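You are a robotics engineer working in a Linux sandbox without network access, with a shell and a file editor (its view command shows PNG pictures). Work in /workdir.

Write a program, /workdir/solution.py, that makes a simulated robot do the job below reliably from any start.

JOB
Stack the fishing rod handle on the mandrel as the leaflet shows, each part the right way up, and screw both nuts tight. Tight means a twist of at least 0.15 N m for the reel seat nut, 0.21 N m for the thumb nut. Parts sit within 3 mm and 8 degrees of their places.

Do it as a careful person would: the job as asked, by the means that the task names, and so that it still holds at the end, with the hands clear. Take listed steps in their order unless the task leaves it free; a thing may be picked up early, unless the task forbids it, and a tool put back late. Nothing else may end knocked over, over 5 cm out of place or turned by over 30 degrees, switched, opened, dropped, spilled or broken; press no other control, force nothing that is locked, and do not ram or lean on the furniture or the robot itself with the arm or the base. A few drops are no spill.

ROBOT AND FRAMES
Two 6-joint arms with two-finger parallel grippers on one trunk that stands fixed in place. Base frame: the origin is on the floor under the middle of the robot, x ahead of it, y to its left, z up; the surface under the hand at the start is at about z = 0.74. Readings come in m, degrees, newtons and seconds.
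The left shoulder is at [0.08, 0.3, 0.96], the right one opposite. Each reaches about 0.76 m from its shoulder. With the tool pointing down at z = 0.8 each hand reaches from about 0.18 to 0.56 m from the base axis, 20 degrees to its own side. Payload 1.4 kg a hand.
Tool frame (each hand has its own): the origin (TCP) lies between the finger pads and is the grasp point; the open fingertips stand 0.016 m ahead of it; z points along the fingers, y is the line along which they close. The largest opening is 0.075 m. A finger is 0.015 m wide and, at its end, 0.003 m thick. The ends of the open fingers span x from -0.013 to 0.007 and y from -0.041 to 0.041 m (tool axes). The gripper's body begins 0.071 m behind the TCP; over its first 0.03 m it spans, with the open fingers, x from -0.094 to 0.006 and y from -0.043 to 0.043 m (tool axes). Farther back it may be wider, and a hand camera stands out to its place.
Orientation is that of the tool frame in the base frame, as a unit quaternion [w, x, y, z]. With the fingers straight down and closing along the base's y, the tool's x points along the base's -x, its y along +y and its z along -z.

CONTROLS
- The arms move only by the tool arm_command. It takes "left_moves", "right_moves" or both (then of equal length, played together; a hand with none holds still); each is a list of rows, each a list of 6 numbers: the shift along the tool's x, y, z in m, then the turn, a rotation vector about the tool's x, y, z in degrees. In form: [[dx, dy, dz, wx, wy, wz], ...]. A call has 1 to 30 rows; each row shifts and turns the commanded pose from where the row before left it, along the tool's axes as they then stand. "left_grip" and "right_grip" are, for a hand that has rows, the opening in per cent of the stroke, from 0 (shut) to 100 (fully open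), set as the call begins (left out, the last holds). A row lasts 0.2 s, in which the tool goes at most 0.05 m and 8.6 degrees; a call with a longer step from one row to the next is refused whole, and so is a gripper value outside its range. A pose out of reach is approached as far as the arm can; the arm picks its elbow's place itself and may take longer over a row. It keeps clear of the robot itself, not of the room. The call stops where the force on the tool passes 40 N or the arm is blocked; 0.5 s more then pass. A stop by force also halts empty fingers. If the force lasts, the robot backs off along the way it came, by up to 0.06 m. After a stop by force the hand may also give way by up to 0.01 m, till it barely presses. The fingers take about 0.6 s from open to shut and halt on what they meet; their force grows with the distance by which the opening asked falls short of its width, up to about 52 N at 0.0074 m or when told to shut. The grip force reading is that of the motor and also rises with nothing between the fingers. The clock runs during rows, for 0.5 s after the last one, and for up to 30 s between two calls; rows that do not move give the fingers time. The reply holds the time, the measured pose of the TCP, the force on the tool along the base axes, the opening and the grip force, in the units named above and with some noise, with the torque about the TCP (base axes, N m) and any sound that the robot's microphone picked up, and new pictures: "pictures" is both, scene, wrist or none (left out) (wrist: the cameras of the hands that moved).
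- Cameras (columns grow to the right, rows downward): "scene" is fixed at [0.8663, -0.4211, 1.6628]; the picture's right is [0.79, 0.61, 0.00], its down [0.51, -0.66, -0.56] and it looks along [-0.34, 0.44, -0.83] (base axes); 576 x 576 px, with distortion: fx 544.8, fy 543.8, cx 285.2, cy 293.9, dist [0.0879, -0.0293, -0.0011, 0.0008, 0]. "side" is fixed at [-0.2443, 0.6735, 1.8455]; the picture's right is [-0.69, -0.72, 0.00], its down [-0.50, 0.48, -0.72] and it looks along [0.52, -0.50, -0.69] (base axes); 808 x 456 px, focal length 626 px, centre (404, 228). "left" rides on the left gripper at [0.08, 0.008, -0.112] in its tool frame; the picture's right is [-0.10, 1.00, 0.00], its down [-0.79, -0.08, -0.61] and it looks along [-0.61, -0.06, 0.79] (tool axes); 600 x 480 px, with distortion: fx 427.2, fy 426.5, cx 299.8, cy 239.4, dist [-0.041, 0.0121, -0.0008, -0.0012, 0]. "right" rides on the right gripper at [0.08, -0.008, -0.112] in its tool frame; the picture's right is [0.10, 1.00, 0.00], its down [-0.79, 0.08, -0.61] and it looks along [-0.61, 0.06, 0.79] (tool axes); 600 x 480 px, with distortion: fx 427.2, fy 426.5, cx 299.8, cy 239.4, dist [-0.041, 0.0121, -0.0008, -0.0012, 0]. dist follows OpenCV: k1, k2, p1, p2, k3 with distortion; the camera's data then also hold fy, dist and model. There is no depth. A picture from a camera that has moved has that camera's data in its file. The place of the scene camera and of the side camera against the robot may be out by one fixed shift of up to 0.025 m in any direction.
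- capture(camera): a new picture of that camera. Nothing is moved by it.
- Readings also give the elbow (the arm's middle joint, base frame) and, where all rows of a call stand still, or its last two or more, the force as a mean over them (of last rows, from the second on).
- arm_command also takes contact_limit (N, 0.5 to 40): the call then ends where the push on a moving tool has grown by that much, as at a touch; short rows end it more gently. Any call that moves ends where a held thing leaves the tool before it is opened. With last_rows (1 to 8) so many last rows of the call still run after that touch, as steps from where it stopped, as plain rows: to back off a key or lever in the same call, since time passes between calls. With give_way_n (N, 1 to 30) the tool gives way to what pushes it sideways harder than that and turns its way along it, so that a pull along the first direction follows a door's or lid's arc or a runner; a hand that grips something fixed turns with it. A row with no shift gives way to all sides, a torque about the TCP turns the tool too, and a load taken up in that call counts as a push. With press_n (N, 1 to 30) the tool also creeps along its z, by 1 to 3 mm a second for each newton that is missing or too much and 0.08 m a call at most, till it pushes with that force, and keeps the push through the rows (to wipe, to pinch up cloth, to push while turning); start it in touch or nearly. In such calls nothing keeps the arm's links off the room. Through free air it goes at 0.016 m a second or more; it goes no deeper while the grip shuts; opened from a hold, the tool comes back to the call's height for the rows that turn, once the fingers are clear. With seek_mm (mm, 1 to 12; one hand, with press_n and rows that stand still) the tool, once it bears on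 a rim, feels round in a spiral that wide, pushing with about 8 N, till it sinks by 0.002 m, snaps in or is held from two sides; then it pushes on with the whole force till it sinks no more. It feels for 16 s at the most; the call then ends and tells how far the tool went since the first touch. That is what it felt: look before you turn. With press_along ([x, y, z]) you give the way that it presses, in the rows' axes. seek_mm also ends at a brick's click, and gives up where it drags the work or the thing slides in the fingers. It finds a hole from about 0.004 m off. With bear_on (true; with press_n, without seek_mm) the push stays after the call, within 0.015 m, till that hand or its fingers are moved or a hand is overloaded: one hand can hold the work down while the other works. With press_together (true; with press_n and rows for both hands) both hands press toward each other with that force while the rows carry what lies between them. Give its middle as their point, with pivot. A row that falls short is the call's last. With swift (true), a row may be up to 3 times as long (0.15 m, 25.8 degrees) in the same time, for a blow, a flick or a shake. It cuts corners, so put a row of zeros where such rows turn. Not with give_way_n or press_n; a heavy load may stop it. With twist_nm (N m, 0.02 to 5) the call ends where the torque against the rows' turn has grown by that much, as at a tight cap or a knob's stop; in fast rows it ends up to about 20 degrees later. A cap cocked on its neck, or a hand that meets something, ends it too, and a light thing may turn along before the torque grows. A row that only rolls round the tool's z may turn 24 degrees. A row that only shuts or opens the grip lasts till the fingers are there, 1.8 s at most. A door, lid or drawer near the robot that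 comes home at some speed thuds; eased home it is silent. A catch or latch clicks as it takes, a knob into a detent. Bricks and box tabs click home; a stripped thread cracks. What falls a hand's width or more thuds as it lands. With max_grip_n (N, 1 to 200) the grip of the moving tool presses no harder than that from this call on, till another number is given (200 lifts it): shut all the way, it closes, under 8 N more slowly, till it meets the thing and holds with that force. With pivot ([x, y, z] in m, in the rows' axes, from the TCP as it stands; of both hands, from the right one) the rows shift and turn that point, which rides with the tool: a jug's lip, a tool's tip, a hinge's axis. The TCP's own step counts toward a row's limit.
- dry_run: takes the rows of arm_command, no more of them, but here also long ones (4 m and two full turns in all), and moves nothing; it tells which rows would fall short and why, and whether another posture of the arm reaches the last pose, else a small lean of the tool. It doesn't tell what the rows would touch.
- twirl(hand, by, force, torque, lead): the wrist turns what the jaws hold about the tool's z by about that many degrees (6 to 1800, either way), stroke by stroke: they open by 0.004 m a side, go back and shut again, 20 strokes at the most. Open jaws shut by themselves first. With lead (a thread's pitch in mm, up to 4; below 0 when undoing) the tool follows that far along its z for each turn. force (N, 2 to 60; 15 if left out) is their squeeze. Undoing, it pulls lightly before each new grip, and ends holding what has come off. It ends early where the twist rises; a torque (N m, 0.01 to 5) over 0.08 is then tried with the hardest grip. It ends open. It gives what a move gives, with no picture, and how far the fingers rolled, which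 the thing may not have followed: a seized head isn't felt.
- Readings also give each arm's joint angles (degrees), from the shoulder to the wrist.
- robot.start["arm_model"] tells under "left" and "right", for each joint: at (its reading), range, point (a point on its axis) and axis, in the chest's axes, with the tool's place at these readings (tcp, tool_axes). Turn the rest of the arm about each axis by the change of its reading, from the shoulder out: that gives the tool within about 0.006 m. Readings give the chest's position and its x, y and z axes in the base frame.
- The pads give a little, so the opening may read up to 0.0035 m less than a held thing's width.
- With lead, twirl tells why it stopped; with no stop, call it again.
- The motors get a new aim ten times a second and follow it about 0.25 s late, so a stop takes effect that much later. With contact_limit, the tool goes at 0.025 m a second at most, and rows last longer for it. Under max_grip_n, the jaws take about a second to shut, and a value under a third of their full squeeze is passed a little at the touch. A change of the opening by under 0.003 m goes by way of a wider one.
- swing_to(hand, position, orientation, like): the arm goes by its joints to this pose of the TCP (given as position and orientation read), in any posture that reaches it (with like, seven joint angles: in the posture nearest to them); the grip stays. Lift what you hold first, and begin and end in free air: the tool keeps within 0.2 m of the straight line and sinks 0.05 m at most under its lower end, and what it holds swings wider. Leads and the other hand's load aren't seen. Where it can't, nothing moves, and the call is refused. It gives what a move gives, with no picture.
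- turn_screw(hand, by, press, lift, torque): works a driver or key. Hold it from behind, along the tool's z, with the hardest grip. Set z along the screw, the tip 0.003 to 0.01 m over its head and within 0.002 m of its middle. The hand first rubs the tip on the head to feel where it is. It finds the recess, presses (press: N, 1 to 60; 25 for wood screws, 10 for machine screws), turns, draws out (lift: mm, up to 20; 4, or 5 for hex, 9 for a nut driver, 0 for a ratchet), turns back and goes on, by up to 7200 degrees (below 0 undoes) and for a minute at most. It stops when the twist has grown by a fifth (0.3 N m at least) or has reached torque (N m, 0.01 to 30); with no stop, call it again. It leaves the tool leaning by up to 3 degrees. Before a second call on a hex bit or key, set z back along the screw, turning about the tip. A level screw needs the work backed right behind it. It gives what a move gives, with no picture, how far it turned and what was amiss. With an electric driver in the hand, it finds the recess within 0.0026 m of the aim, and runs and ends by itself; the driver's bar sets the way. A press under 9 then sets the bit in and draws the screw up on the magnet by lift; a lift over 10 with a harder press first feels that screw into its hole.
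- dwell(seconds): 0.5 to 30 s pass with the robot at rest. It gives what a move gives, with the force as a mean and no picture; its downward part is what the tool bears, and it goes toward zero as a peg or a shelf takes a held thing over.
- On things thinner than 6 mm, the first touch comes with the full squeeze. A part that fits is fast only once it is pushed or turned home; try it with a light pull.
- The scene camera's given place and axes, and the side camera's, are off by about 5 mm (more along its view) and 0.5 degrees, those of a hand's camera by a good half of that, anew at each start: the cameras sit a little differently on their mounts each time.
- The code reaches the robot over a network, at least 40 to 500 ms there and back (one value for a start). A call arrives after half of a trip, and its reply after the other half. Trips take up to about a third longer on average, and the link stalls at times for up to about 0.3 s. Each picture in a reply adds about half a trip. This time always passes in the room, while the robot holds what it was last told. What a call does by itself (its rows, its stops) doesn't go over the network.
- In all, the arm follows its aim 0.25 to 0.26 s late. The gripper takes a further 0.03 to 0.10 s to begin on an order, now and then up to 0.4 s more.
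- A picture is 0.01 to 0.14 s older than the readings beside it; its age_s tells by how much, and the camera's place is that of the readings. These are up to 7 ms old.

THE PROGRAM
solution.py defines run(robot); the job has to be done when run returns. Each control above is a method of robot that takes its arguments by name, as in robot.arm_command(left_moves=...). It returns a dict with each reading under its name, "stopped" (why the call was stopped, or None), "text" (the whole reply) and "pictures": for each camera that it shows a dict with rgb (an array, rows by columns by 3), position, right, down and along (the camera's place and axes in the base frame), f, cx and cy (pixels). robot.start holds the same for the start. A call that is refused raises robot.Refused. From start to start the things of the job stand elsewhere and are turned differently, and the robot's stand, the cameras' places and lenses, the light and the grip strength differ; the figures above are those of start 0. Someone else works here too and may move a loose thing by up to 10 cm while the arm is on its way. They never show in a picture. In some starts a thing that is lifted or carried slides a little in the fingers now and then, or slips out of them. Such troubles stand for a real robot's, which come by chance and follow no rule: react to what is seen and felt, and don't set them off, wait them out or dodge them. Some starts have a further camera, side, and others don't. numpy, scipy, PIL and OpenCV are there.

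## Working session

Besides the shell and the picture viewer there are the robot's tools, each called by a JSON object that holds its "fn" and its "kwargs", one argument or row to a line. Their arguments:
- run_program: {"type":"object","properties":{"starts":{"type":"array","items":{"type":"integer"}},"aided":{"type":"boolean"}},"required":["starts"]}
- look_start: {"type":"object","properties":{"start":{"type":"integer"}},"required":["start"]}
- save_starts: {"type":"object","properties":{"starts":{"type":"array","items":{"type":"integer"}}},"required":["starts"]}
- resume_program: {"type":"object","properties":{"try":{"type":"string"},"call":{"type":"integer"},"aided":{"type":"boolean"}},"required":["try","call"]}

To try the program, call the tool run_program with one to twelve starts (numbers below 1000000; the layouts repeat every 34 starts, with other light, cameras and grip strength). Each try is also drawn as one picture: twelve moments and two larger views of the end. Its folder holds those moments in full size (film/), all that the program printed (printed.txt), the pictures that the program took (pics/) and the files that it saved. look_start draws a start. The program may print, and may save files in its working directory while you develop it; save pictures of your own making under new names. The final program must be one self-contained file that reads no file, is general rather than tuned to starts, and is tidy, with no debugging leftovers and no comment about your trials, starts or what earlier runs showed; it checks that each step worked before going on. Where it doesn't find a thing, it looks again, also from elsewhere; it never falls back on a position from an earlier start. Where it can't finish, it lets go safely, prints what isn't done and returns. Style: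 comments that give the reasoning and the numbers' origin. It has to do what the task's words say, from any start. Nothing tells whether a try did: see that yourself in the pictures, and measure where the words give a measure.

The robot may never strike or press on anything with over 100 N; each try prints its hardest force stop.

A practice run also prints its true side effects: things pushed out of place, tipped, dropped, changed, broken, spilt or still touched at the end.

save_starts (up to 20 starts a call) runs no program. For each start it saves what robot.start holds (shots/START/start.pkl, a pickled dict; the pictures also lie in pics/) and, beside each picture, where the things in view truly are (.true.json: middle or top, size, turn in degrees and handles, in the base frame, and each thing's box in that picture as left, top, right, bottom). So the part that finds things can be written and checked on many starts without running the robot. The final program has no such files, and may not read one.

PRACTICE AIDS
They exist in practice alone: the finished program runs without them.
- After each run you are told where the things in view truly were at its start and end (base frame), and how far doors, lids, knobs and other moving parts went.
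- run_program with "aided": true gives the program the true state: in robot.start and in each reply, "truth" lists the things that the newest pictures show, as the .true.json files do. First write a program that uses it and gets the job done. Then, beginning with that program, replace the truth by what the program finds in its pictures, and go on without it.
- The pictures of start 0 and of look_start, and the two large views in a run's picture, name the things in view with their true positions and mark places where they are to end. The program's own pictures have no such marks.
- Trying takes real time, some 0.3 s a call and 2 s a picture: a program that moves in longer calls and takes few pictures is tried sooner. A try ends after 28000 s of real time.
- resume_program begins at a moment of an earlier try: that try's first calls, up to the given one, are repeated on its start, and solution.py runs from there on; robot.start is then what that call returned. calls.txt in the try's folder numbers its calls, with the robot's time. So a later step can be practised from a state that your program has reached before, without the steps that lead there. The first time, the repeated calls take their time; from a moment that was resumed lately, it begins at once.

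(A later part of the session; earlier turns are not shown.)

```bash
cd /workdir; for d in $(ls -d runs/* | tail -2); do echo $d; head -1 $d/out.txt; grep '^R' $d/out.txt | tr -s ' ' | cut -c1-170; grep -h 'heard\|stopped' $d/out.txt | head -5 | cut -c1-200; tail -1 $d/out.txt | cut -c1-80; done
```

```text
runs/008_start0
True
R -2.4 -2.4 [-1.2 -2.1 2.6] F[1.5 0.5 2.1] | [ 0.4 -2.6 -4.1] F[-0. -0.4 0.5] | [ -0.3 -1. -10. ] F[ 0.9 0.4 -0.8]
R -2.4 -1.2 [1.1 0.1 3.4] F[ 1.7 -0.1 0.5] | [ 1.1 0.6 -3. ] F[-1.9 -1.4 4. ] | [ -0.2 0.2 -10. ] F[-1.2 -0.3 -0.3]
R -2.4 0 [0.9 1.1 1.5] F[ 1.4 -0.5 0.6] | [ 1.5 0. -2.8] F[-3.5 -0.2 6.6] | [ 0.5 -0.3 -9.1] F[-1.5 -0.5 -1.7]
R -2.4 1.2 [0.9 2. 3.2] F[2.1 0. 0.8] | [ 3.8 2.1 -1.2] F[-0.4 -0.2 2.9] | [ 8.9 2.6 -1.2] F[-0.4 0.6 0. ]
R -2.4 2.4 [3.6 3.6 3.6] F[-0.5 0.7 -1. ] | [ 5.9 3.1 -1.4] F[0.5 0.2 4.9] | [10.4 3.6 -1.7] F[-2.9 0.5 3.3]
R -1.2 -2.4 [ 4.1 -0.6 1.2] F[ 0.5 -0.5 -0.1] | [ 7. -2.2 -1.3] F[0.2 0.6 3.9] | [11.4 -1.6 -1.5] F[-2. -0.7 1.3]
R -1.2 -1.2 [3.3 0.1 2.3] F[-0.8 -0.7 -2.7] | [ 2.9 -0.3 -1.8] F[-2.4 -1.5 6.8] | [ 2.5 0.7 -3. ] F[-5.5 -0.5 7.1]
R -1.2 0 [3.3 0.3 3.3] F[1.5 0.7 0.3] | [ 6.2 1.3 -1.1] F[ 0.2 -0.2 3.5] | [10.8 1.8 -1.5] F[-3. -1.5 2.5]
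R -1.2 1.2 [4.6 0.5 3.6] F[ 2.4 -0.2 1.7] | [ 7. 2.7 -1.3] F[-0.3 -0.4 4. ] | [12.6 3. -1.1] F[1. 0.5 4.9]
R -1.2 2.4 [4.8 3.3 3.6] F[ 0.1 -0.3 1.2] | [ 7.2 3.8 -1.3] F[-0.8 0.5 4.3] | [12.3 3.5 -1.6] F[-0.5 0.3 5.4]
R 0 -2.4 [ 4. -2.5 1.5] F[2.5 0.1 0.5] | [ 6.9 -2.6 -1.1] F[-1.3 -0.4 3.8] | [12.2 -2.4 -1.4] F[-2.1 0.5 0.6]
R 0 -1.2 [5.5 0.3 2.5] F[ 1.5 -0.6 -0.1] | [ 7.4 -0.3 -1.4] F[ 0.6 -0.6 5.3] | [13.3 -0.1 -1.2] F[0.4 0.2 4.1]
R 0 0 [6.8 1.6 2.2] F[2.6 0.4 0.8] | [ 9.9 1.5 -1.4] F[0.5 1. 4.6] | [15.1 2. -1.4] F[-0.1 0.3 4.6]
R 0 1.2 [5.5 3.5 2.3] F[ 3.1 1.2 -0.2] | [ 9.2 3.8 -1.4] F[-0.6 -0.6 4.2] | [15.4 6.2 -3.9] F[ 1.9 -0.3 2.1]
R 0 2.4 [6. 3.3 2.8] F[2.2 0.3 1.1] | [ 8.1 4.3 -1.6] F[-1.2 0.6 3.7] | [14.2 3.3 -1.4] F[ 0.1 -0.4 3.7]
R 1.2 -2.4 [ 7.6 -0.3 3.1] F[ 2.3 -0.2 0.5] | [11.2 0.1 -1.6] F[-0.3 -0.7 6.3] | [15.6 3.4 -6.9] F[4.1 0.5 0.6]
R 1.2 -1.2 [ 7. -1.5 2.3] F[-1.3 -0.1 -1.4] | [11.2 -0.3 -1.3] F[ 0.6 -1.1 4.4] | [16.4 1.8 -6.5] F[ 1.6 1.1 -0.5]
R 1.2 0 [8.6 0.4 3.5] F[ 1.7 -0.4 0.2] | [11.2 1.5 -1.3] F[-0.6 -0.6 4. ] | [16.1 4.2 -7.4] F[ 0.6 -0. -0.9]
R 1.2 1.2 [8.1 2.6 1.5] F[3.5 0.1 0.9] | [12.5 1.9 -1.4] F[-0.7 0.8 4.8] | [15.9 4.6 -7.9] F[ 3.5 0.4 -0.3]
R 1.2 2.4 [8.3 3.4 1.8] F[ 0.5 -0.1 0.3] | [10.8 3.5 -1.4] F[-0.3 0.6 4.8] | [15.7 6. -9.1] F[-1.1 0.1 -0.2]
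R 2.4 -2.4 [10.4 -2.6 2.2] F[2.3 0.4 0.5] | [12.3 -1.9 -1.2] F[0.3 0.3 4.6] | [17.8 -2.9 -8. ] F[ 0.3 -0.9 0.9]
R 2.4 -1.2 [ 9.6 -1.9 1. ] F[1.8 0.9 1.4] | [11.4 -1.4 -1.6] F[-1.1 -0.5 5.1] | [17.3 -2.3 -7.9] F[ 2.1 -0.5 -0.7]
R 2.4 0 [12. -0. -0.5] F[2.8 0.4 1. ] | [15.4 0.4 -1.2] F[ 2. -1.3 4.3] | [ 17.6 1.3 -10.6] F[ 0.1 -1. 0.2]
R 2.4 1.2 [11.4 1. 2.8] F[1.2 0.5 0.4] | [13.8 1.7 -1.4] F[ 0.1 -0.2 4.1] | [ 16.9 2.9 -10.3] F[ 2.3 -0.2 1. ]
R 2.4 2.4 [11. 2.9 -0.1] F[ 2.1 -0.6 2.5] | [15.1 2.7 -1.3] F[-0.7 -0. 4.3] | [ 16.7 3.4 -12.1] F[ 0.3 0.1 -0.2]
  #100 arm t211/201 L6 [ 520.1   62.6 1041.4] F[-1.3  0.1  0.2] Tz-0.05 g26.6/52
runs/009_start8
True
R down ([0.501, 0.06, 0.968], -90.0, 2) ([0.5, 0.06, 0.922], 23.0, 0) 978.589631743323 [0.6 0.3 0.6]
R wig ([0.5, 0.06, 0.964], -89.0, 1) ([0.5, 0.06, 0.924], 19.0, 1) 975.0194614481253 [-0.4 0.8 -1.3]
R turned ([0.499, 0.06, 0.963], -134.0, 0) ([0.499, 0.06, 0.923], -26.0, 0) 973.764873617005 [ 1.7 -0.5 -3.1]
R open ([0.499, 0.06, 0.963], -134.0, 0) ([0.499, 0.06, 0.922], -26.0, 0) 975.2421704699424 [0.4 1.7 0.9]
R turned ([0.5, 0.06, 0.964], 138.0, 1) ([0.5, 0.06, 0.923], -114.0, 1) 977.3530322734827 [ 3.2 0.2 -0.4]
R open ([0.5, 0.061, 0.963], 138.0, 0) ([0.5, 0.061, 0.922], -114.0, 0) 978.3289740071258 [ 0. -1.3 -0.6]
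R turned ([0.5, 0.06, 0.963], 139.0, 0) ([0.5, 0.06, 0.922], -112.0, 0) 984.2952229504854 [ 3.6 -2.3 -0.9]
R open ([0.5, 0.06, 0.963], 139.0, 0) ([0.5, 0.06, 0.922], -112.0, 0) 986.3613849914531 [0.1 1.9 0.8]
R turned ([0.5, 0.06, 0.963], 139.0, 0) ([0.5, 0.06, 0.922], -112.0, 0) 987.6305398510546 [ 1.1 -0.2 0.3]
R open ([0.5, 0.06, 0.963], 139.0, 0) ([0.5, 0.06, 0.922], -112.0, 0) 987.7029538871651 [0.1 1.5 0.8]
R turned ([0.5, 0.06, 0.963], 139.0, 0) ([0.5, 0.06, 0.922], -112.0, 0) 989.3892118304017 [ 0.2 -1.1 -0.2]
R open ([0.5, 0.06, 0.963], 139.0, 0) ([0.5, 0.06, 0.922], -112.0, 0) 991.7157540381926 [-1.1 -1.5 -0.7]
R turned ([0.5, 0.06, 0.963], 139.0, 0) ([0.5, 0.06, 0.922], -112.0, 0) 993.8016653989545 [ 0.8 -0.3 -0.1]
R open ([0.5, 0.06, 0.963], 139.0, 0) ([0.5, 0.06, 0.922], -112.0, 0) 993.3694103017764 [1. 1.3 0. ]
R turned ([0.5, 0.06, 0.963], 139.0, 0) ([0.5, 0.06, 0.922], -112.0, 0) 993.3416301816861 [-0.8 -0.7 -0.1]
R open ([0.5, 0.06, 0.963], 139.0, 0) ([0.5, 0.06, 0.922], -112.0, 0) 994.6650685536263 [-0.6 -2.5 -0.4]
  #47 arm t411/152 R1 [ 501.2   64.3 1001.4] F[1.3 1.  0.4] Tz0.11 g8.0/27
```

```bash
cd /workdir && ls && wc -l src/* dev/* && cat src/a_head.py src/b_parts.py
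```

```text
dev
pics
runs
shots
solution.py
src
start0
  132 src/a_head.py
   19 src/b_parts.py
  132 src/c_view.py
   90 src/d_kin.py
   37 src/e_arm.py
    2 dev/M.pkl
   42 dev/ba.py
   48 dev/ba2.py
   52 dev/ba3.py
    7 dev/cal0.pkl
   33 dev/cal1.py
   58 dev/cal2.py
    8 dev/cal3.pkl
    3 dev/cal4.pkl
    9 dev/cal8.pkl
    2 dev/cals.py
   29 dev/core.py
   21 dev/dbg.py
   28 dev/e1.py
   13 dev/e2.py
   43 dev/e3.py
   33 dev/e4.py
   27 dev/fitfingers.py
    7 dev/g.py
   28 dev/kin.py
   42 dev/lib0.py
   27 dev/u.py
  972 total
from dataclasses import dataclass

import cv2
import numpy as np
from scipy.optimize import least_squares
from scipy.spatial.transform import Rotation

MM = 0.001
UP = np.array([0.0, 0.0, 1.0])
TABLE_Z = 0.740
TRAY_Z = TABLE_Z + 9 * MM
STRIP_Z = TRAY_Z + 8 * MM


# ---------------------------------------------------------------- geometry

def pose(position=(0, 0, 0), turn=(0, 0, 0)):
    """4 x 4 pose from a position and a rotation vector in radians."""
    result = np.eye(4)
    result[:3, :3] = cv2.Rodrigues(np.array(turn, float))[0]
    result[:3, 3] = position
    return result


def inverse(frame):
    return np.linalg.inv(frame)


def apply(frame, points):
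    return np.asarray(points) @ frame[:3, :3].T + frame[:3, 3]


def turn_of(rotation):
    return Rotation.from_matrix(rotation[:3, :3]).as_rotvec()


def moved(frame, shift=(0, 0, 0), turn=(0, 0, 0)):
    """The frame shifted, and turned about its own origin, in base axes."""
    result = pose(frame[:3, 3] + shift, turn)
    result[:3, :3] = result[:3, :3] @ frame[:3, :3]
    return result


def difference(goal, frame):
    """Shift and turn for which moved(frame, shift, turn) is the goal."""
    return goal[:3, 3] - frame[:3, 3], turn_of(goal[:3, :3] @ frame[:3, :3].T)


def heading(yaw):
    return np.array([np.cos(np.radians(yaw)), np.sin(np.radians(yaw)), 0.0])


def tool_pose(position, yaw, tilt):
    """Fingers closing level, pointing along yaw, raised by tilt from straight down."""
    result = pose(position)
    result[:3, :3] = Rotation.from_euler("ZY", [yaw, 180 - tilt], degrees=True).as_matrix()
    return result


def unit(vectors):
    return vectors / (np.linalg.norm(vectors, axis=-1, keepdims=True) + 1e-12)


class Shape:
    """A turned body: (radius, height) corners from the foot up and a bore radius, in mm."""

    def __init__(self, corners, bore=0.0):
        self.corners = np.array(corners, float) * MM
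        self.bore = bore * MM
        self.radius = self.corners[:, 0].max()
        self.height = self.corners[-1, 1]

    def radius_at(self, height):
        return np.interp(height, self.corners[:, 1], self.corners[:, 0], left=0, right=0)

    def hides(self, points, eye):
        """Which points the body covers for the eye (all in the body's frame)."""
        rays = unit(eye - points)
        nearest = -(points[:, :2] * rays[:, :2]).sum(1) / ((rays[:, :2] ** 2).sum(1) + 1e-9)
        reach = np.clip(nearest[:, None] + np.linspace(-20, 20, 21) * MM,
                        MM, np.linalg.norm(eye - points, axis=1)[:, None])
        probes = points[:, None] + reach[..., None] * rays[:, None]
        inside = np.hypot(probes[..., 0], probes[..., 1]) < self.radius_at(probes[..., 2]) - 0.1 * MM
        return inside.any(1)

    def outline(self, eye, spacing=MM):
        """Points and tangents of the edges that show to an eye in the body's frame."""
        points, tangents = [], []
        rims = list(self.corners)
        if self.bore and not 0 < eye[2] < self.height:
            rims.append((self.bore, self.height if eye[2] > 0 else 0.0))
        for radius, height in rims:
            angle = np.linspace(0, 2 * np.pi, int(2 * np.pi * radius / spacing) + 4, endpoint=False)
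            points.append(np.c_[radius * np.cos(angle), radius * np.sin(angle), 0 * angle + height])
            tangents.append(np.c_[-np.sin(angle), np.cos(angle), 0 * angle])
        for (r0, h0), (r1, h1) in zip(self.corners, self.corners[1:]):
            if h1 - h0 < MM:
                continue
            # A cone's flank turns away from the eye where this cosine is met.
            cosine = (r0 + (r1 - r0) / (h1 - h0) * (eye[2] - h0)) / np.hypot(*eye[:2])
            if abs(cosine) >= 1:
                continue
            count = int((h1 - h0) / spacing) + 1
            share = (np.arange(count)[:, None] + 0.5) / count
            for angle in np.arctan2(eye[1], eye[0]) + np.arccos(cosine) * np.array([-1, 1]):
                outward = np.array([np.cos(angle), np.sin(angle), 0])
                low, high = r0 * outward + h0 * UP, r1 * outward + h1 * UP
                points.append(low + share * (high - low))
                tangents.append(np.tile(unit(high - low), (count, 1)))
        points, tangents = np.vstack(points), np.vstack(tangents)
        shown = ~self.hides(points, eye)
        return points[shown], tangents[shown]


class Fingers:
    """The outline of both fingertips as the hand's own camera sees it."""

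    # Ends of each edge as (tool x, distance outside the pad's face, tool z) in mm:
    # the pad's far edge in two pieces, the tip, and the finger's back.
    EDGES = np.array([[(-15.3, 0, 4), (-7.2, 0, 13)], [(-4, 0.15, 16), (3, 0.15, 16)],
                      [(5.5, 0.5, 16), (5.5, 2, 16)], [(6, 3.1, 13), (6.1, 6.9, -9)]]) * MM

    def __init__(self, gap):
        self.gap = gap

    def outline(self, eye, spacing=MM):
        points, tangents = [], []
        for sign in (-1, 1):
            for start, end in (self.EDGES + [0, self.gap / 2, 0]) * [1, sign, 1]:
                points.append(np.linspace(start, end, 12))
                tangents.append(np.tile(unit(end - start), (12, 1)))
        return np.vstack(points), np.vstack(tangents)


SHAPES = {
 'butt cap': Shape([(11, 0), (14.5, 4), (14.5, 18)], 4.7),
 'dark burl ring': Shape([(14, 0), (14, 13)], 4.7),
 'green burl ring': Shape([(14, 0), (14, 13)], 4.7),
 'red burl ring': Shape([(14, 0), (14, 13)], 4.7),
 'cork ring': Shape([(14, 0), (14, 25)], 4.7),
 'trim ring': Shape([(14, 0), (14, 8)], 4.7),
 'reel seat': Shape([(12, 0), (12, 15), (8, 15), (8, 88)], 4.7),
 'wooden insert': Shape([(11, 0), (11, 38)], 9),
 'sliding hood': Shape([(13, 0), (11, 13)], 9),
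 'cushion ring': Shape([(11.5, 0), (11.5, 4)], 9),
 'reel seat nut': Shape([(12, 0), (12, 11)], 8.5),
 'tapered foregrip': Shape([(13, 0), (9, 30)], 4.7),
 'winding check': Shape([(9.5, 0), (6.5, 9)], 4.7),
 'clamp washer': Shape([(11.5, 0), (11.5, 2)], 4.7),
 'thumb nut': Shape([(8, 0), (8, 5), (15, 5), (15, 14)], 4),
}
```

```bash
cd /workdir && cat src/c_view.py src/d_kin.py src/e_arm.py
```

```text
# ------------------------------------------------------------------ seeing

class View:
    """One picture of a hand camera, with the readings that go with it."""

    def __init__(self, arm, picture):
        self.arm, self.reading = arm, arm.reading
        self.focal = np.array([picture["f"], picture.get("fy", picture["f"])])
        self.centre = np.array([picture["cx"], picture["cy"]])
        self.lens = np.array(picture.get("dist", np.zeros(5)), float)
        given = pose(picture["position"])
        axes = np.array([picture["right"], picture["down"], picture["along"]]).T
        given[:3, :3] = Rotation.from_matrix(axes).as_matrix()
        self.in_tool = inverse(self.reading.pose) @ given
        self.nudge = np.zeros(3)
        matrix = np.diag([*self.focal, 1.0])
        matrix[:2, 2] = self.centre
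        rgb = np.asarray(picture["rgb"], np.float32)
        maps = cv2.initUndistortRectifyMap(matrix, self.lens, None, matrix, rgb.shape[1::-1], cv2.CV_32FC1)
        rgb = cv2.remap(rgb, *maps, cv2.INTER_LINEAR, borderMode=cv2.BORDER_REPLICATE)
        self.rgb = cv2.GaussianBlur(rgb, (0, 0), 0.7)
        # Gradients relative to the local brightness: black parts get edges too.
        level = cv2.GaussianBlur(rgb.mean(2), (0, 0), 4)[..., None] + 30
        self.slopes = [cv2.Sobel(self.rgb, cv2.CV_32F, 1 - k, k, scale=1 / 8) / level for k in (0, 1)]

    def tool(self):
        return self.arm.true_pose(self.reading)

    def camera(self):
        mount = self.arm.errors[6:12]
        return moved(self.tool() @ moved(self.in_tool, mount[:3], mount[3:]), self.nudge)

    def pixels(self, points):
        """Pixels of points given in the camera's frame."""
        return points[..., :2] / np.maximum(points[..., 2:], 0.01) * self.focal + self.centre

    def contains(self, pixels, margin=3):
        return ((pixels > margin) & (pixels < np.array(self.rgb.shape[1::-1]) - 1 - margin)).all(-1)

    def sample(self, image, pixels):
        return cv2.remap(image, pixels.astype(np.float32), None, cv2.INTER_LINEAR)

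    def normals(self, points, tangents):
        along = unit(tangents[..., :2] - points[..., :2] / points[..., 2:] * tangents[..., 2:])
        return np.stack([-along[..., 1], along[..., 0]], -1)

    def edges(self, pixels, normals):
        """Colour contrast across the normals, less where the edge runs another way."""
        gx, gy = (self.sample(slope, pixels) for slope in self.slopes)
        normals = normals.astype(np.float32)
        across = ((gx * normals[..., :1] + gy * normals[..., 1:]) ** 2).sum(-1)
        return np.sqrt(across) * (across / ((gx ** 2 + gy ** 2).sum(-1) + 1e-9)) ** 2


FAINT = 0.02


def clarity(contrast):
    """0 to 1: a faint true edge counts nearly as much as a glint."""
    return contrast ** 2 / (contrast ** 2 + FAINT ** 2)


def seen_outline(view, shape, frame, spacing=MM, hidden=None):
    camera = view.camera()
    points, tangents = shape.outline(apply(inverse(frame), camera[:3, 3]), spacing)
    if hidden:
        shown = ~hidden(view, apply(frame, points))
        points, tangents = points[shown], tangents[shown]
    into = inverse(camera) @ frame
    return apply(into, points), tangents @ into[:3, :3].T, camera


def shift_scores(view, shape, frame, shifts, spacing=2 * MM, hidden=None):
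    """How much of the outline lies on edges, for each shift of the frame."""
    points, tangents, camera = seen_outline(view, shape, frame, spacing, hidden)
    if not len(points):
        return np.zeros(len(shifts))
    points = (points + (shifts @ camera[:3, :3])[:, None]).astype(np.float32)
    return clarity(view.edges(view.pixels(points), view.normals(points, tangents))).mean(1)


def lattice(*spans):
    """All sums of the given (direction, reach, step) ranges."""
    shifts = np.zeros((1, 3))
    for direction, reach, step in spans:
        count = int(round(reach / step))
        line = np.arange(-count, count + 1)[:, None] * step * np.asarray(direction)
        shifts = (shifts[:, None] + line).reshape(-1, 3)
    return shifts


@dataclass
class Fit:
    frame: np.ndarray
    score: float
    covariance: np.ndarray


def fit(views, shape, frame, spread, hidden=None, reaches=(4, 3, 2, 2, 2)):
    """Pulls the outline onto the nearest edges; spread is the prior of shift and turn."""
    start, spread = frame, np.maximum(spread, 1e-7)
    for reach in reaches:
        matrix = np.diag(spread ** -2.0)
        vector = matrix @ np.concatenate(difference(start, frame))
        scores = []
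        for view in views:
            points, tangents, camera = seen_outline(view, shape, frame, MM, hidden)
            inside = view.contains(view.pixels(points))
            if inside.sum() < 8:
                continue
            points, tangents = points[inside], tangents[inside]
            pixels, normals = view.pixels(points), view.normals(points, tangents)
            steps = np.arange(-reach - 0.5, reach + 0.6, 0.5)
            contrast = view.edges(pixels[:, None] + steps[:, None] * normals[:, None], normals[:, None])
            scores.append(clarity(contrast[:, len(steps) // 2]))
            contrast = cv2.GaussianBlur(contrast, (3, 1), 0)
            left, middle, right = contrast[:, :-2], contrast[:, 1:-1], contrast[:, 2:]
            merit = np.sqrt(middle) * (middle >= left) * (middle >= right) * np.exp(-(steps[1:-1] / reach) ** 2)
            best = np.arange(len(points)), merit.argmax(1)
            bend = 2 * middle[best] - left[best] - right[best]
            miss = steps[1:-1][best[1]] + 0.25 * (right[best] - left[best]) / np.maximum(bend, 1e-9)
            weight = (merit[best] > 0) * clarity(middle[best]) / (1 + (miss / (0.4 * reach)) ** 2)
            slope = np.c_[normals, -(normals * points[:, :2]).sum(1) / points[:, 2]]
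            slope = (slope * view.focal[0] / points[:, 2:]) @ camera[:3, :3].T
            slope = np.c_[slope, np.cross(apply(camera, points) - frame[:3, 3], slope)]
            matrix += slope.T @ (slope * weight[:, None])
            vector += slope.T @ (weight * miss)
        step = np.linalg.solve(matrix, vector)
        frame = moved(frame, step[:3], step[3:])
    return Fit(frame, np.concatenate(scores).mean() if scores else 0.0, np.linalg.inv(matrix))


# -------------------------------------------------------------------- arms

@dataclass
class Reading:
    pose: np.ndarray
    joints: np.ndarray
    gap: float
    force: np.ndarray
    torque: np.ndarray


class Linkage:
    """An arm's joints, and the errors between what is read and what is true."""

    JOINTS = [0, 1, 3, 4, 5, 6]  # the third of the seven readings is a dummy
    STIFFNESS = np.array([300, 400, 250, 14, 14, 14])  # N m per radian, from load against lag

    def __init__(self, start, side):
        model = start["arm_model"][side]
        chest = pose(start["chest position"])
        chest[:3, :3] = np.array(start["chest axes"]).T
        self.side = side
        self.rest = np.radians(model["at"])[self.JOINTS]
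        self.limits = np.radians(model["range"])[self.JOINTS]
        self.points = apply(chest, np.array(model["point"])[self.JOINTS])
        self.axes = unit(np.array(model["axis"])[self.JOINTS] @ chest[:3, :3].T)
        self.rest_pose = chest @ pose(model["tcp"], turn_of(np.array(model["tool_axes"]).T))
        self.set_errors(np.zeros(15))
        self.read(start)

    def set_errors(self, errors):
        """Six joint zeros, the camera mount's shift and turn, the TCP's shift at the start."""
        self.errors = errors
        self.base = pose(self.rest_pose[:3, 3] + errors[12:] - self.chain(self.rest + errors[:6])[0][:3, 3])

    def read(self, reply):
        def value(name):
            return np.array(reply[f"{self.side}_{name}"], float)
        turn = Rotation.from_quat(np.roll(value("orientation"), -1)).as_rotvec()
        self.reading = Reading(pose(value("position"), turn), np.radians(value("joint angles"))[self.JOINTS],
                               float(value("finger_gap")), value("contact_force"), value("torque"))

    def chain(self, joints):
        """The tool's pose and each joint's point and axis."""
        frame, points, axes = np.eye(4), [], []
        for point, axis, angle in zip(self.points, self.axes, joints - self.rest):
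            points.append(apply(frame, point))
            axes.append(frame[:3, :3] @ axis)
            link = pose(turn=axis * angle)
            link[:3, 3] = point - link[:3, :3] @ point
            frame = frame @ link
        return frame @ self.rest_pose, np.array(points), np.array(axes)

    def solve(self, goal):
        """Joint angles for a pose, and whether they meet it."""
        joints = self.rest.copy()
        for _ in range(40):
            frame, points, axes = self.chain(joints)
            shift, turn = difference(goal, frame)
            miss = np.r_[shift, 0.2 * turn]  # a radian weighs as 0.2 m, the hand's length
            if np.linalg.norm(miss) < 0.05 * MM:
                return joints, True
            slope = np.r_[np.cross(axes, frame[:3, 3] - points).T, 0.2 * axes.T]
            step = np.linalg.solve(slope.T @ slope + 1e-4 * np.eye(6), slope.T @ miss)
            joints = np.clip(joints + step * min(1, 0.4 / abs(step).max()), *self.limits.T)
        return joints, False

    def true_pose(self, reading=None):
        reading = reading or self.reading
        change = self.chain(reading.joints + self.errors[:6])[0] @ inverse(self.chain(reading.joints)[0])
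        return self.base @ change @ reading.pose

    def as_read(self, goal):
        """The reading at which the tool truly stands at the goal."""
        goal = inverse(self.base) @ goal
        joints = self.solve(goal)[0]
        return self.chain(joints - self.errors[:6])[0] @ inverse(self.chain(joints)[0]) @ goal

    def pushing(self, frame, force, torque=(0, 0, 0)):
        """The aim with which the tool, held at frame, exerts just this force and torque."""
        at, points, axes = self.chain(self.solve(frame)[0])
        slope = np.r_[np.cross(axes, at[:3, 3] - points).T, axes.T]
        give = slope @ (slope.T @ np.r_[force, torque] / self.STIFFNESS)
        return moved(frame, give[:3], give[3:])

    def bearing(self, position):
        away = np.asarray(position) - self.points[0]
        return np.degrees(np.arctan2(away[1], away[0]))


class Arm(Linkage):
    """Moves one arm through poses given in the true base frame."""

    def __init__(self, robot, side):
        super().__init__(robot.start, side)
        self.robot = robot
        self.aim = self.reading.pose

    def rows_to(self, goal, step, turn_step):
        """Rows along the straight line from the present aim to a goal as read."""
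        shift, turn = difference(goal, self.aim)
        count = int(max(np.linalg.norm(shift) / step, np.degrees(np.linalg.norm(turn)) / turn_step)) + 1
        rows = []
        for _ in range(count):
            axes = self.aim[:3, :3]
            rows.append(np.r_[shift @ axes / count, np.degrees(turn @ axes) / count].tolist())
            self.aim = moved(self.aim, shift / count, turn / count)
        return rows

    def play(self, rows, gap=None, **options):
        if gap is not None:
            options[f"{self.side}_grip"] = float(np.clip(100 * gap / 0.075, 0, 100))
        pictures = options.pop("pictures", "none")
        for first in range(0, len(rows), 30):
            options[f"{self.side}_moves"] = rows[first:first + 30]
            reply = self.robot.arm_command(pictures=pictures if first + 30 >= len(rows) else "none", **options)
            self.read(reply)
            if reply["stopped"]:
                self.aim = self.reading.pose
                break
        return reply

    def move(self, *goals, step=45 * MM, turn_step=8.0, rest=0, **options):
        rows = [row for goal in goals for row in self.rows_to(self.as_read(goal), step, turn_step)]
        return self.play(rows + [[0.0] * 6] * rest, **options)
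```

```bash
cd /workdir && cat dev/dbg.py dev/core.py dev/u.py dev/g.py; cat dev/cals.py | cut -c1-300
```

```text
import pickle as _pickle, time as _time, builtins as _b
np.set_printoptions(precision=1,suppress=True,linewidth=200)
_f=open('out.txt','w'); _LOG=[]
def say(*a): _b.print(*a,file=_f,flush=True)
class _Spy:
    def __init__(s,r): s.r=r; s.start=r.start; s.Refused=r.Refused; s.n=0; s.t0=_time.time(); s.f=open('log.pkl','wb'); s.note('start',{},r.start)
    def note(s,name,kw,rep):
        q=dict(rep); q['pictures']={c:{**p,'rgb':cv2.imencode('.png',np.asarray(p['rgb']))[1]} for c,p in rep.get('pictures',{}).items()}
        _pickle.dump((name,kw,q),s.f); s.f.flush()
    def __getattr__(s,name):
        def call(**kw):
            rep=getattr(s.r,name)(**kw); s.n+=1; s.note(name,kw,rep)
            o=f'  #{s.n} {name[:3]} t{rep.get("time_s",0):.0f}/{_time.time()-s.t0:.0f}'
            for k in('left','right'):
                if k+'_moves' in kw and k+'_position' in rep: o+=f" {k[0].upper()}{len(kw[k+'_moves'])} {np.array(rep[k+'_position'])*1e3} F{np.array(rep[k+'_contact_force'])} Tz{rep[k+'_torque'][2]} g{rep[k+'_finger_gap']*1e3:.1f}/{rep[k+'_finger_force']:.0f}"
            extra=[l for l in rep['text'].split('\n') if not l.startswith(('time_s','left_','right_','chest','left joints','right joints','pictures','truth','taken','stops so far'))]
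            say(o,*rep.get('pictures',{}),*extra)
            return rep
        return call
import sys; sys.path.insert(0,'/workdir/dev')
from u import *
for _f in ['a_head','b_parts','c_view','d_kin']: exec(compile(open(f'/workdir/src/{_f}.py').read(),_f,'exec'))
def draw(view,items,half=None,size=300,centre=None,gain=1.3):
    U=[view.pixels(seen_outline(view,*it[:2],1.5*MM,*it[2:])[0]) for it in items]
    u=U[0][view.contains(U[0])]
    if not len(u): u=np.array([[0,0],[600,480.]])
    c=(u.min(0)+u.max(0))/2 if centre is None else np.array(centre); half=half or (u.max(0)-u.min(0)).max()*0.7
    k=size/2/half; A=np.array([[-k,0,size/2+k*c[0]],[0,-k,size/2+k*c[1]]])
    im=np.clip(cv2.warpAffine(view.rgb,A,(size,size),flags=cv2.INTER_CUBIC)*gain,0,255).astype(np.uint8)
    for u,col in zip(U,[(255,0,255),(0,255,255),(255,255,0)]*9):
        for p in u@A[:,:2].T+A[:,2]:
            if abs(p).max()<5000: cv2.circle(im,(int(p[0]*16),int(p[1]*16)),10,col,-1,cv2.LINE_AA,4)
    return im
def label(im,t): cv2.putText(im,t,(2,12),0,0.42,(255,255,255),1,cv2.LINE_AA); return im
def load6(s):
    d=f'/workdir/runs/006_start{s}'
    LOG=pickle.load(open(d+'/log.pkl','rb')); st=pickle.load(open(d+'/start.pkl','rb'))
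    A={k:Linkage(st,k) for k in('left','right')}; V=[View(A[k],st['pictures'][k]) for k in A]
    for _,k,_,_,r in LOG: A[k].read(r); V.append(View(A[k],r['pictures'][k]))
    E,S=pickle.load(open(f'/workdir/dev/cal{s}.pkl','rb'))
    for a,e in zip(A.values(),E): a.set_errors(e)
    return A,V,S
def readlog(d):
    d=glob.glob(f'/workdir/runs/{d}')[0]; f=open(d+'/log.pkl','rb'); L=[]
    while True:
        try: L.append(pickle.load(f))
        except EOFError: return L
def pic(r,c): p=dict(r['pictures'][c]); p['rgb']=cv2.imdecode(p['rgb'],1); return p
import json,glob,numpy as np,pickle,cv2
from scipy.optimize import least_squares
from scipy.spatial.transform import Rotation as Ro
from PIL import Image
np.set_printoptions(precision=3,suppress=True,linewidth=200)
def start(s): return pickle.load(open(f'/workdir/shots/{s}/start.pkl','rb'))
def truth(s):
    th={}
    for f in glob.glob(f'/workdir/shots/{s}/pics/*.true.json'):
        for t in json.load(open(f))['things']: th[(t['name'],tuple(t['centre']))]=t
    return list(th.values())
def proj(p,P):
    R=np.array([p['right'],p['down'],p['along']]).T
    q=(np.asarray(P,float)-p['position'])@R
    x=q[...,0]/q[...,2];y=q[...,1]/q[...,2]
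    k1,k2,p1,p2,k3=p.get('dist',np.zeros(5)); r=x*x+y*y; g=1+k1*r+k2*r*r+k3*r**3
    return np.stack([p['f']*(x*g+2*p1*x*y+p2*(r+2*x*x))+p['cx'],p.get('fy',p['f'])*(y*g+p1*(r+2*y*y)+2*p2*x*y)+p['cy']],-1)
def ortho(p,z,x0=0.25,x1=0.8,y0=-0.45,y1=0.52,res=0.002):
    X,Y=np.meshgrid(np.arange(x1,x0,-res),np.arange(y1,y0,-res),indexing='ij')
    u=proj(p,np.stack([X,Y,0*X+z],-1)).astype(np.float32)
    return cv2.remap(p['rgb'],u[...,0],u[...,1],cv2.INTER_LINEAR),X,Y
def grid(ims,n,path='/tmp/a.png',scale=1):
    h=max(i.shape[0] for i in ims);w=max(i.shape[1] for i in ims)
    W=np.zeros((h*((len(ims)+n-1)//n),w*n,3),np.uint8)
    for k,i in enumerate(ims): W[k//n*h:k//n*h+i.shape[0],k%n*w:k%n*w+i.shape[1]]=i if i.ndim==3 else i[...,None]
    if scale!=1: W=cv2.resize(W,None,fx=scale,fy=scale,interpolation=cv2.INTER_AREA if scale<1 else cv2.INTER_CUBIC)
    Image.fromarray(W).save(path)
import sys; sys.path.insert(0,'/workdir/dev')
from u import *
d=sys.argv[1]; d=sorted(glob.glob('/workdir/runs/*'))[-1] if d=='-' else glob.glob(f'/workdir/runs/{int(d):03d}*')[0]
n=int(sys.argv[2]); sc=float(sys.argv[3])
fs=[f for k in sys.argv[4:] for f in sorted(glob.glob(f'{d}/pics/{int(k):03d}_*.png'))] if len(sys.argv)>4 else [f for f in sorted(glob.glob(f'{d}/pics/*.png')) if '/000_' not in f]
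print([f.split('/')[-1] for f in fs])
grid([np.array(Image.open(f).convert('RGB'))[:480,:600] for f in fs],n,scale=sc)
CAL={0: [[0.01292, -0.0022, 0.00385, -0.0425, 0.02796, 0.01614, 0.00067, 0.00142, -0.0052, -0.0067, -0.00309, 0.00379, 0.00064, -0.00093, -0.0007], [0.00652, 0.00704, 0.00661, 0.02713, 0.00378, -0.07127, -0.00148, -0.00017, -0.00073, 0.00289, -0.00042, -0.00305, 0.00143, -5e-05, -0.0018]], 3: [[-0.0
AM={0: {'left': {'at': [0.08, 27.07, 0.0, 92.76, 60.56, 90.21, -0.1], 'range': [[-148.0, 173.0], [-88.0, 118.0], [0.0, 0.0], [2.0, 175.0], [-88.0, 88.0], [2.0, 178.0], [-118.0, 118.0]], 'point': [[0.06, 0.3, -0.0409], [0.08, 0.2999, 0.0], [0.08, 0.2999, 0.0], [0.2001, 0.2998, 0.2351], [0.4425, 0.299
```

```bash
cd /workdir && cat dev/e3.py dev/e4.py
```

```text
ORDER=[('butt cap',0,4),('dark burl ring',0,3),('cork ring',0,6),('green burl ring',0,3),('cork ring',0,6),('red burl ring',0,3),('trim ring',1,1.5),('reel seat',1,32),('wooden insert',0,17),('sliding hood',1,1.5),('cushion ring',1,-4),('reel seat nut',1,2)]
M=np.array([0.5005,0.060,1.026])
def grasp(foot,yaw,tilt,low):
    t=np.radians(tilt)
    return tool_pose(np.array(foot)-0.007*heading(yaw)+UP*(low*MM+0.016*np.cos(t)+0.0055*np.sin(t)),yaw,tilt)
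def watch(a,z=1.03):
    y=a.bearing(M)+(-12 if a.side=='left' else 12); return tool_pose([*(M-0.10*heading(y))[:2],z],y,50)
def run(robot):
    robot=_Spy(robot); A=[Arm(robot,'left'),Arm(robot,'right')]
    bx=[t for t in robot.start['truth'] if t['name']=='butt cap'][0]['centre'][0]
    for a,e in zip(A,CAL[{.524:0,.401:3,.371:4,.474:8}[bx]]): a.set_errors(np.array(e))
    TR=sorted(robot.start['truth'],key=lambda t:t['centre'][1]); top=0.763
    for name,k,low in ORDER:
        a,o=A[k],A[1-k]; sh=SHAPES[name]
        t=[t for t in TR if t['name']==name][0]; TR=[x for x in TR if x['centre']!=t['centre']]
        foot=np.array([*t['centre'][:2],t['foot_top_z'][0]]); yaw=a.bearing(foot); tilt=60 if name=='reel seat' else 50
        if name=='cushion ring': yaw=t['yaw']+90+8
        say('==',name,foot*1e3,yaw)
        g=grasp(foot,yaw,tilt,low); w=2*sh.radius
        a.move(moved(g,UP*.15-.04*heading(yaw)),moved(g,UP*.035-.015*heading(yaw)),gap=w+.02,rest=2,pictures='wrist')
        a.move(moved(g,UP*.004),step=.012)
        a.move(moved(g,difference(moved(g,UP*.004),a.true_pose())[0]*.7),rest=1,pictures='wrist'); say('err',difference(g,a.true_pose())[0]*1e3)
        a.move(rest=1,gap=0); 
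        r=a.move(moved(g,UP*.04),step=.02,rest=1,pictures='wrist')
        ym=a.bearing(M); over=grasp(M+UP*.007,ym,tilt,low)
        if np.linalg.norm(o.true_pose()[:3,3]-watch(o)[:3,3])>.01: o.move(moved(watch(o),[-.05,.08*(2*k-1),-.02]),watch(o),gap=.075)
        r=a.move(moved(g,UP*.16),moved(over,UP*.015-.08*heading(ym)),moved(over,UP*.015),over,rest=2,pictures='wrist')
        def held(r): return min([t for t in r['truth'] if t['name']==name],key=lambda t:-t['centre'][2])
        t=held(r); say(t); robot.capture(camera=o.side)
        cur=a.true_pose(); goal=moved(over,np.r_[cur[:2,3]+M[:2]-t['centre'][:2]-over[:2,3],0]); say('corr',(goal-over)[:3,3]*1e3)
        c=goal
        for i in range(4):
            a.move(c); e=difference(goal,a.true_pose())[0]
            if np.linalg.norm(e[:2])<.0005: break
            c=moved(c,e*.7)
        r=a.move(moved(c,-UP*.025),step=.004,rest=1,pictures='wrist'); say(held(r),'err',difference(moved(goal,-UP*.025),a.true_pose())[0]*1e3)
        if sh.bore>.006:
            r=a.move(moved(c,-UP*(1.026-.763-.115-.088)),step=.01,rest=2,pictures='wrist'); say(held(r),[t for t in r['truth'] if t['name']=='reel seat']); robot.capture(camera=o.side)
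            if name=='reel seat nut': return
        z=max(top+.003-1.033,0.93-over[2,3]); r=a.move(moved(c,UP*z),step=.004 if sh.bore>.006 else .01,rest=1,pictures='wrist'); say(held(r),'err',difference(moved(goal,UP*z),a.true_pose())[0]*1e3)
        a.move(rest=3,gap=w+.02)
        top+=.015 if name=='reel seat' else sh.height
        a.move(moved(c,UP*z-.09*heading(ym)),rest=1,pictures='wrist')
M=np.array([0.5,0.060,1.026])
def run(robot):
    s=0 if robot.start['time_s']<100 else 8
    say('arm_model' in robot.start); robot.start['arm_model']=AM[s]
    robot=_Spy(robot); L,R=A=[Arm(robot,'left'),Arm(robot,'right')]
    for a,e in zip(A,CAL[s]): a.set_errors(np.array(e))
    def tr(r,n): return [(t['centre'],t['yaw'],t['tilt']) for t in r['truth'] if t['name']==n][0]
    if s==0:
        c=np.array(tr(robot.start,'dark burl ring')[0]); g0=moved(L.true_pose(),M+UP*.0065-c); y=L.bearing(M); B=np.array([heading(y),heading(y+90),UP])
        for dx in(-2.4,-1.2,0,1.2,2.4):
            for dy in(-2.4,-1.2,0,1.2,2.4):
                g=moved(g0,np.array([dx,dy,0])@B*MM)
                def rel(): return f'{B@difference(L.true_pose(),g0)[0]*1e3} F{B@L.reading.force}'
                L.move(moved(g,UP*.004)); o=rel()
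                L.move(moved(g,-UP*.006),step=.003); o+=' | '+rel(); h=L.true_pose()
                L.move(*[L.pushing(h,-2.5*UP+1.5*heading(y+p)) for p in range(180,180+720,60)],L.pushing(h,-2.5*UP)); o+=' | '+rel()
                say('R',dx,dy,o); h=L.true_pose(); L.move(h,moved(h,UP*(g[2,3]+.005-h[2,3])),step=.005)
    else:
        c=np.array(tr(robot.start,'reel seat nut')[0]); g0=moved(R.true_pose(),np.r_[M[:2]-c[:2],0]); y0=R.bearing(M)
        L.move(tool_pose([.42,.22,1.0],-60,50))
        def about(g,d): return pose(M,UP*np.radians(d))@pose(-M)@g
        def look(t):
            r=robot.capture(camera='right'); say('R',t,tr(r,'reel seat nut'),tr(r,'reel seat'),R.true_pose()[2,3]*1e3,R.reading.force)
        R.move(moved(g0,-UP*.008),step=.002); look('down'); h=R.true_pose()
        R.move(*[R.pushing(h,-2.5*UP+1.5*heading(y0+p)) for p in range(180,180+720,60)],R.pushing(h,-2.5*UP)); look('wig')
        at=0
        for k in range(7):
            g=moved(g0,UP*(R.true_pose()[2,3]-g0[2,3]))
            R.move(*[R.pushing(about(g,d),-2.5*UP*(k<3)) for d in np.arange(at,-45.1,-7.5)]); look('turned')
            R.move(about(g,-45),gap=.04,rest=1); look('open')
            g=moved(g0,UP*(R.true_pose()[2,3]-g0[2,3]))
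            R.move(*[about(g,d) for d in np.arange(-45,45.1,7.5)]); at=45
            R.move(rest=1,gap=0,max_grip_n=20)
```

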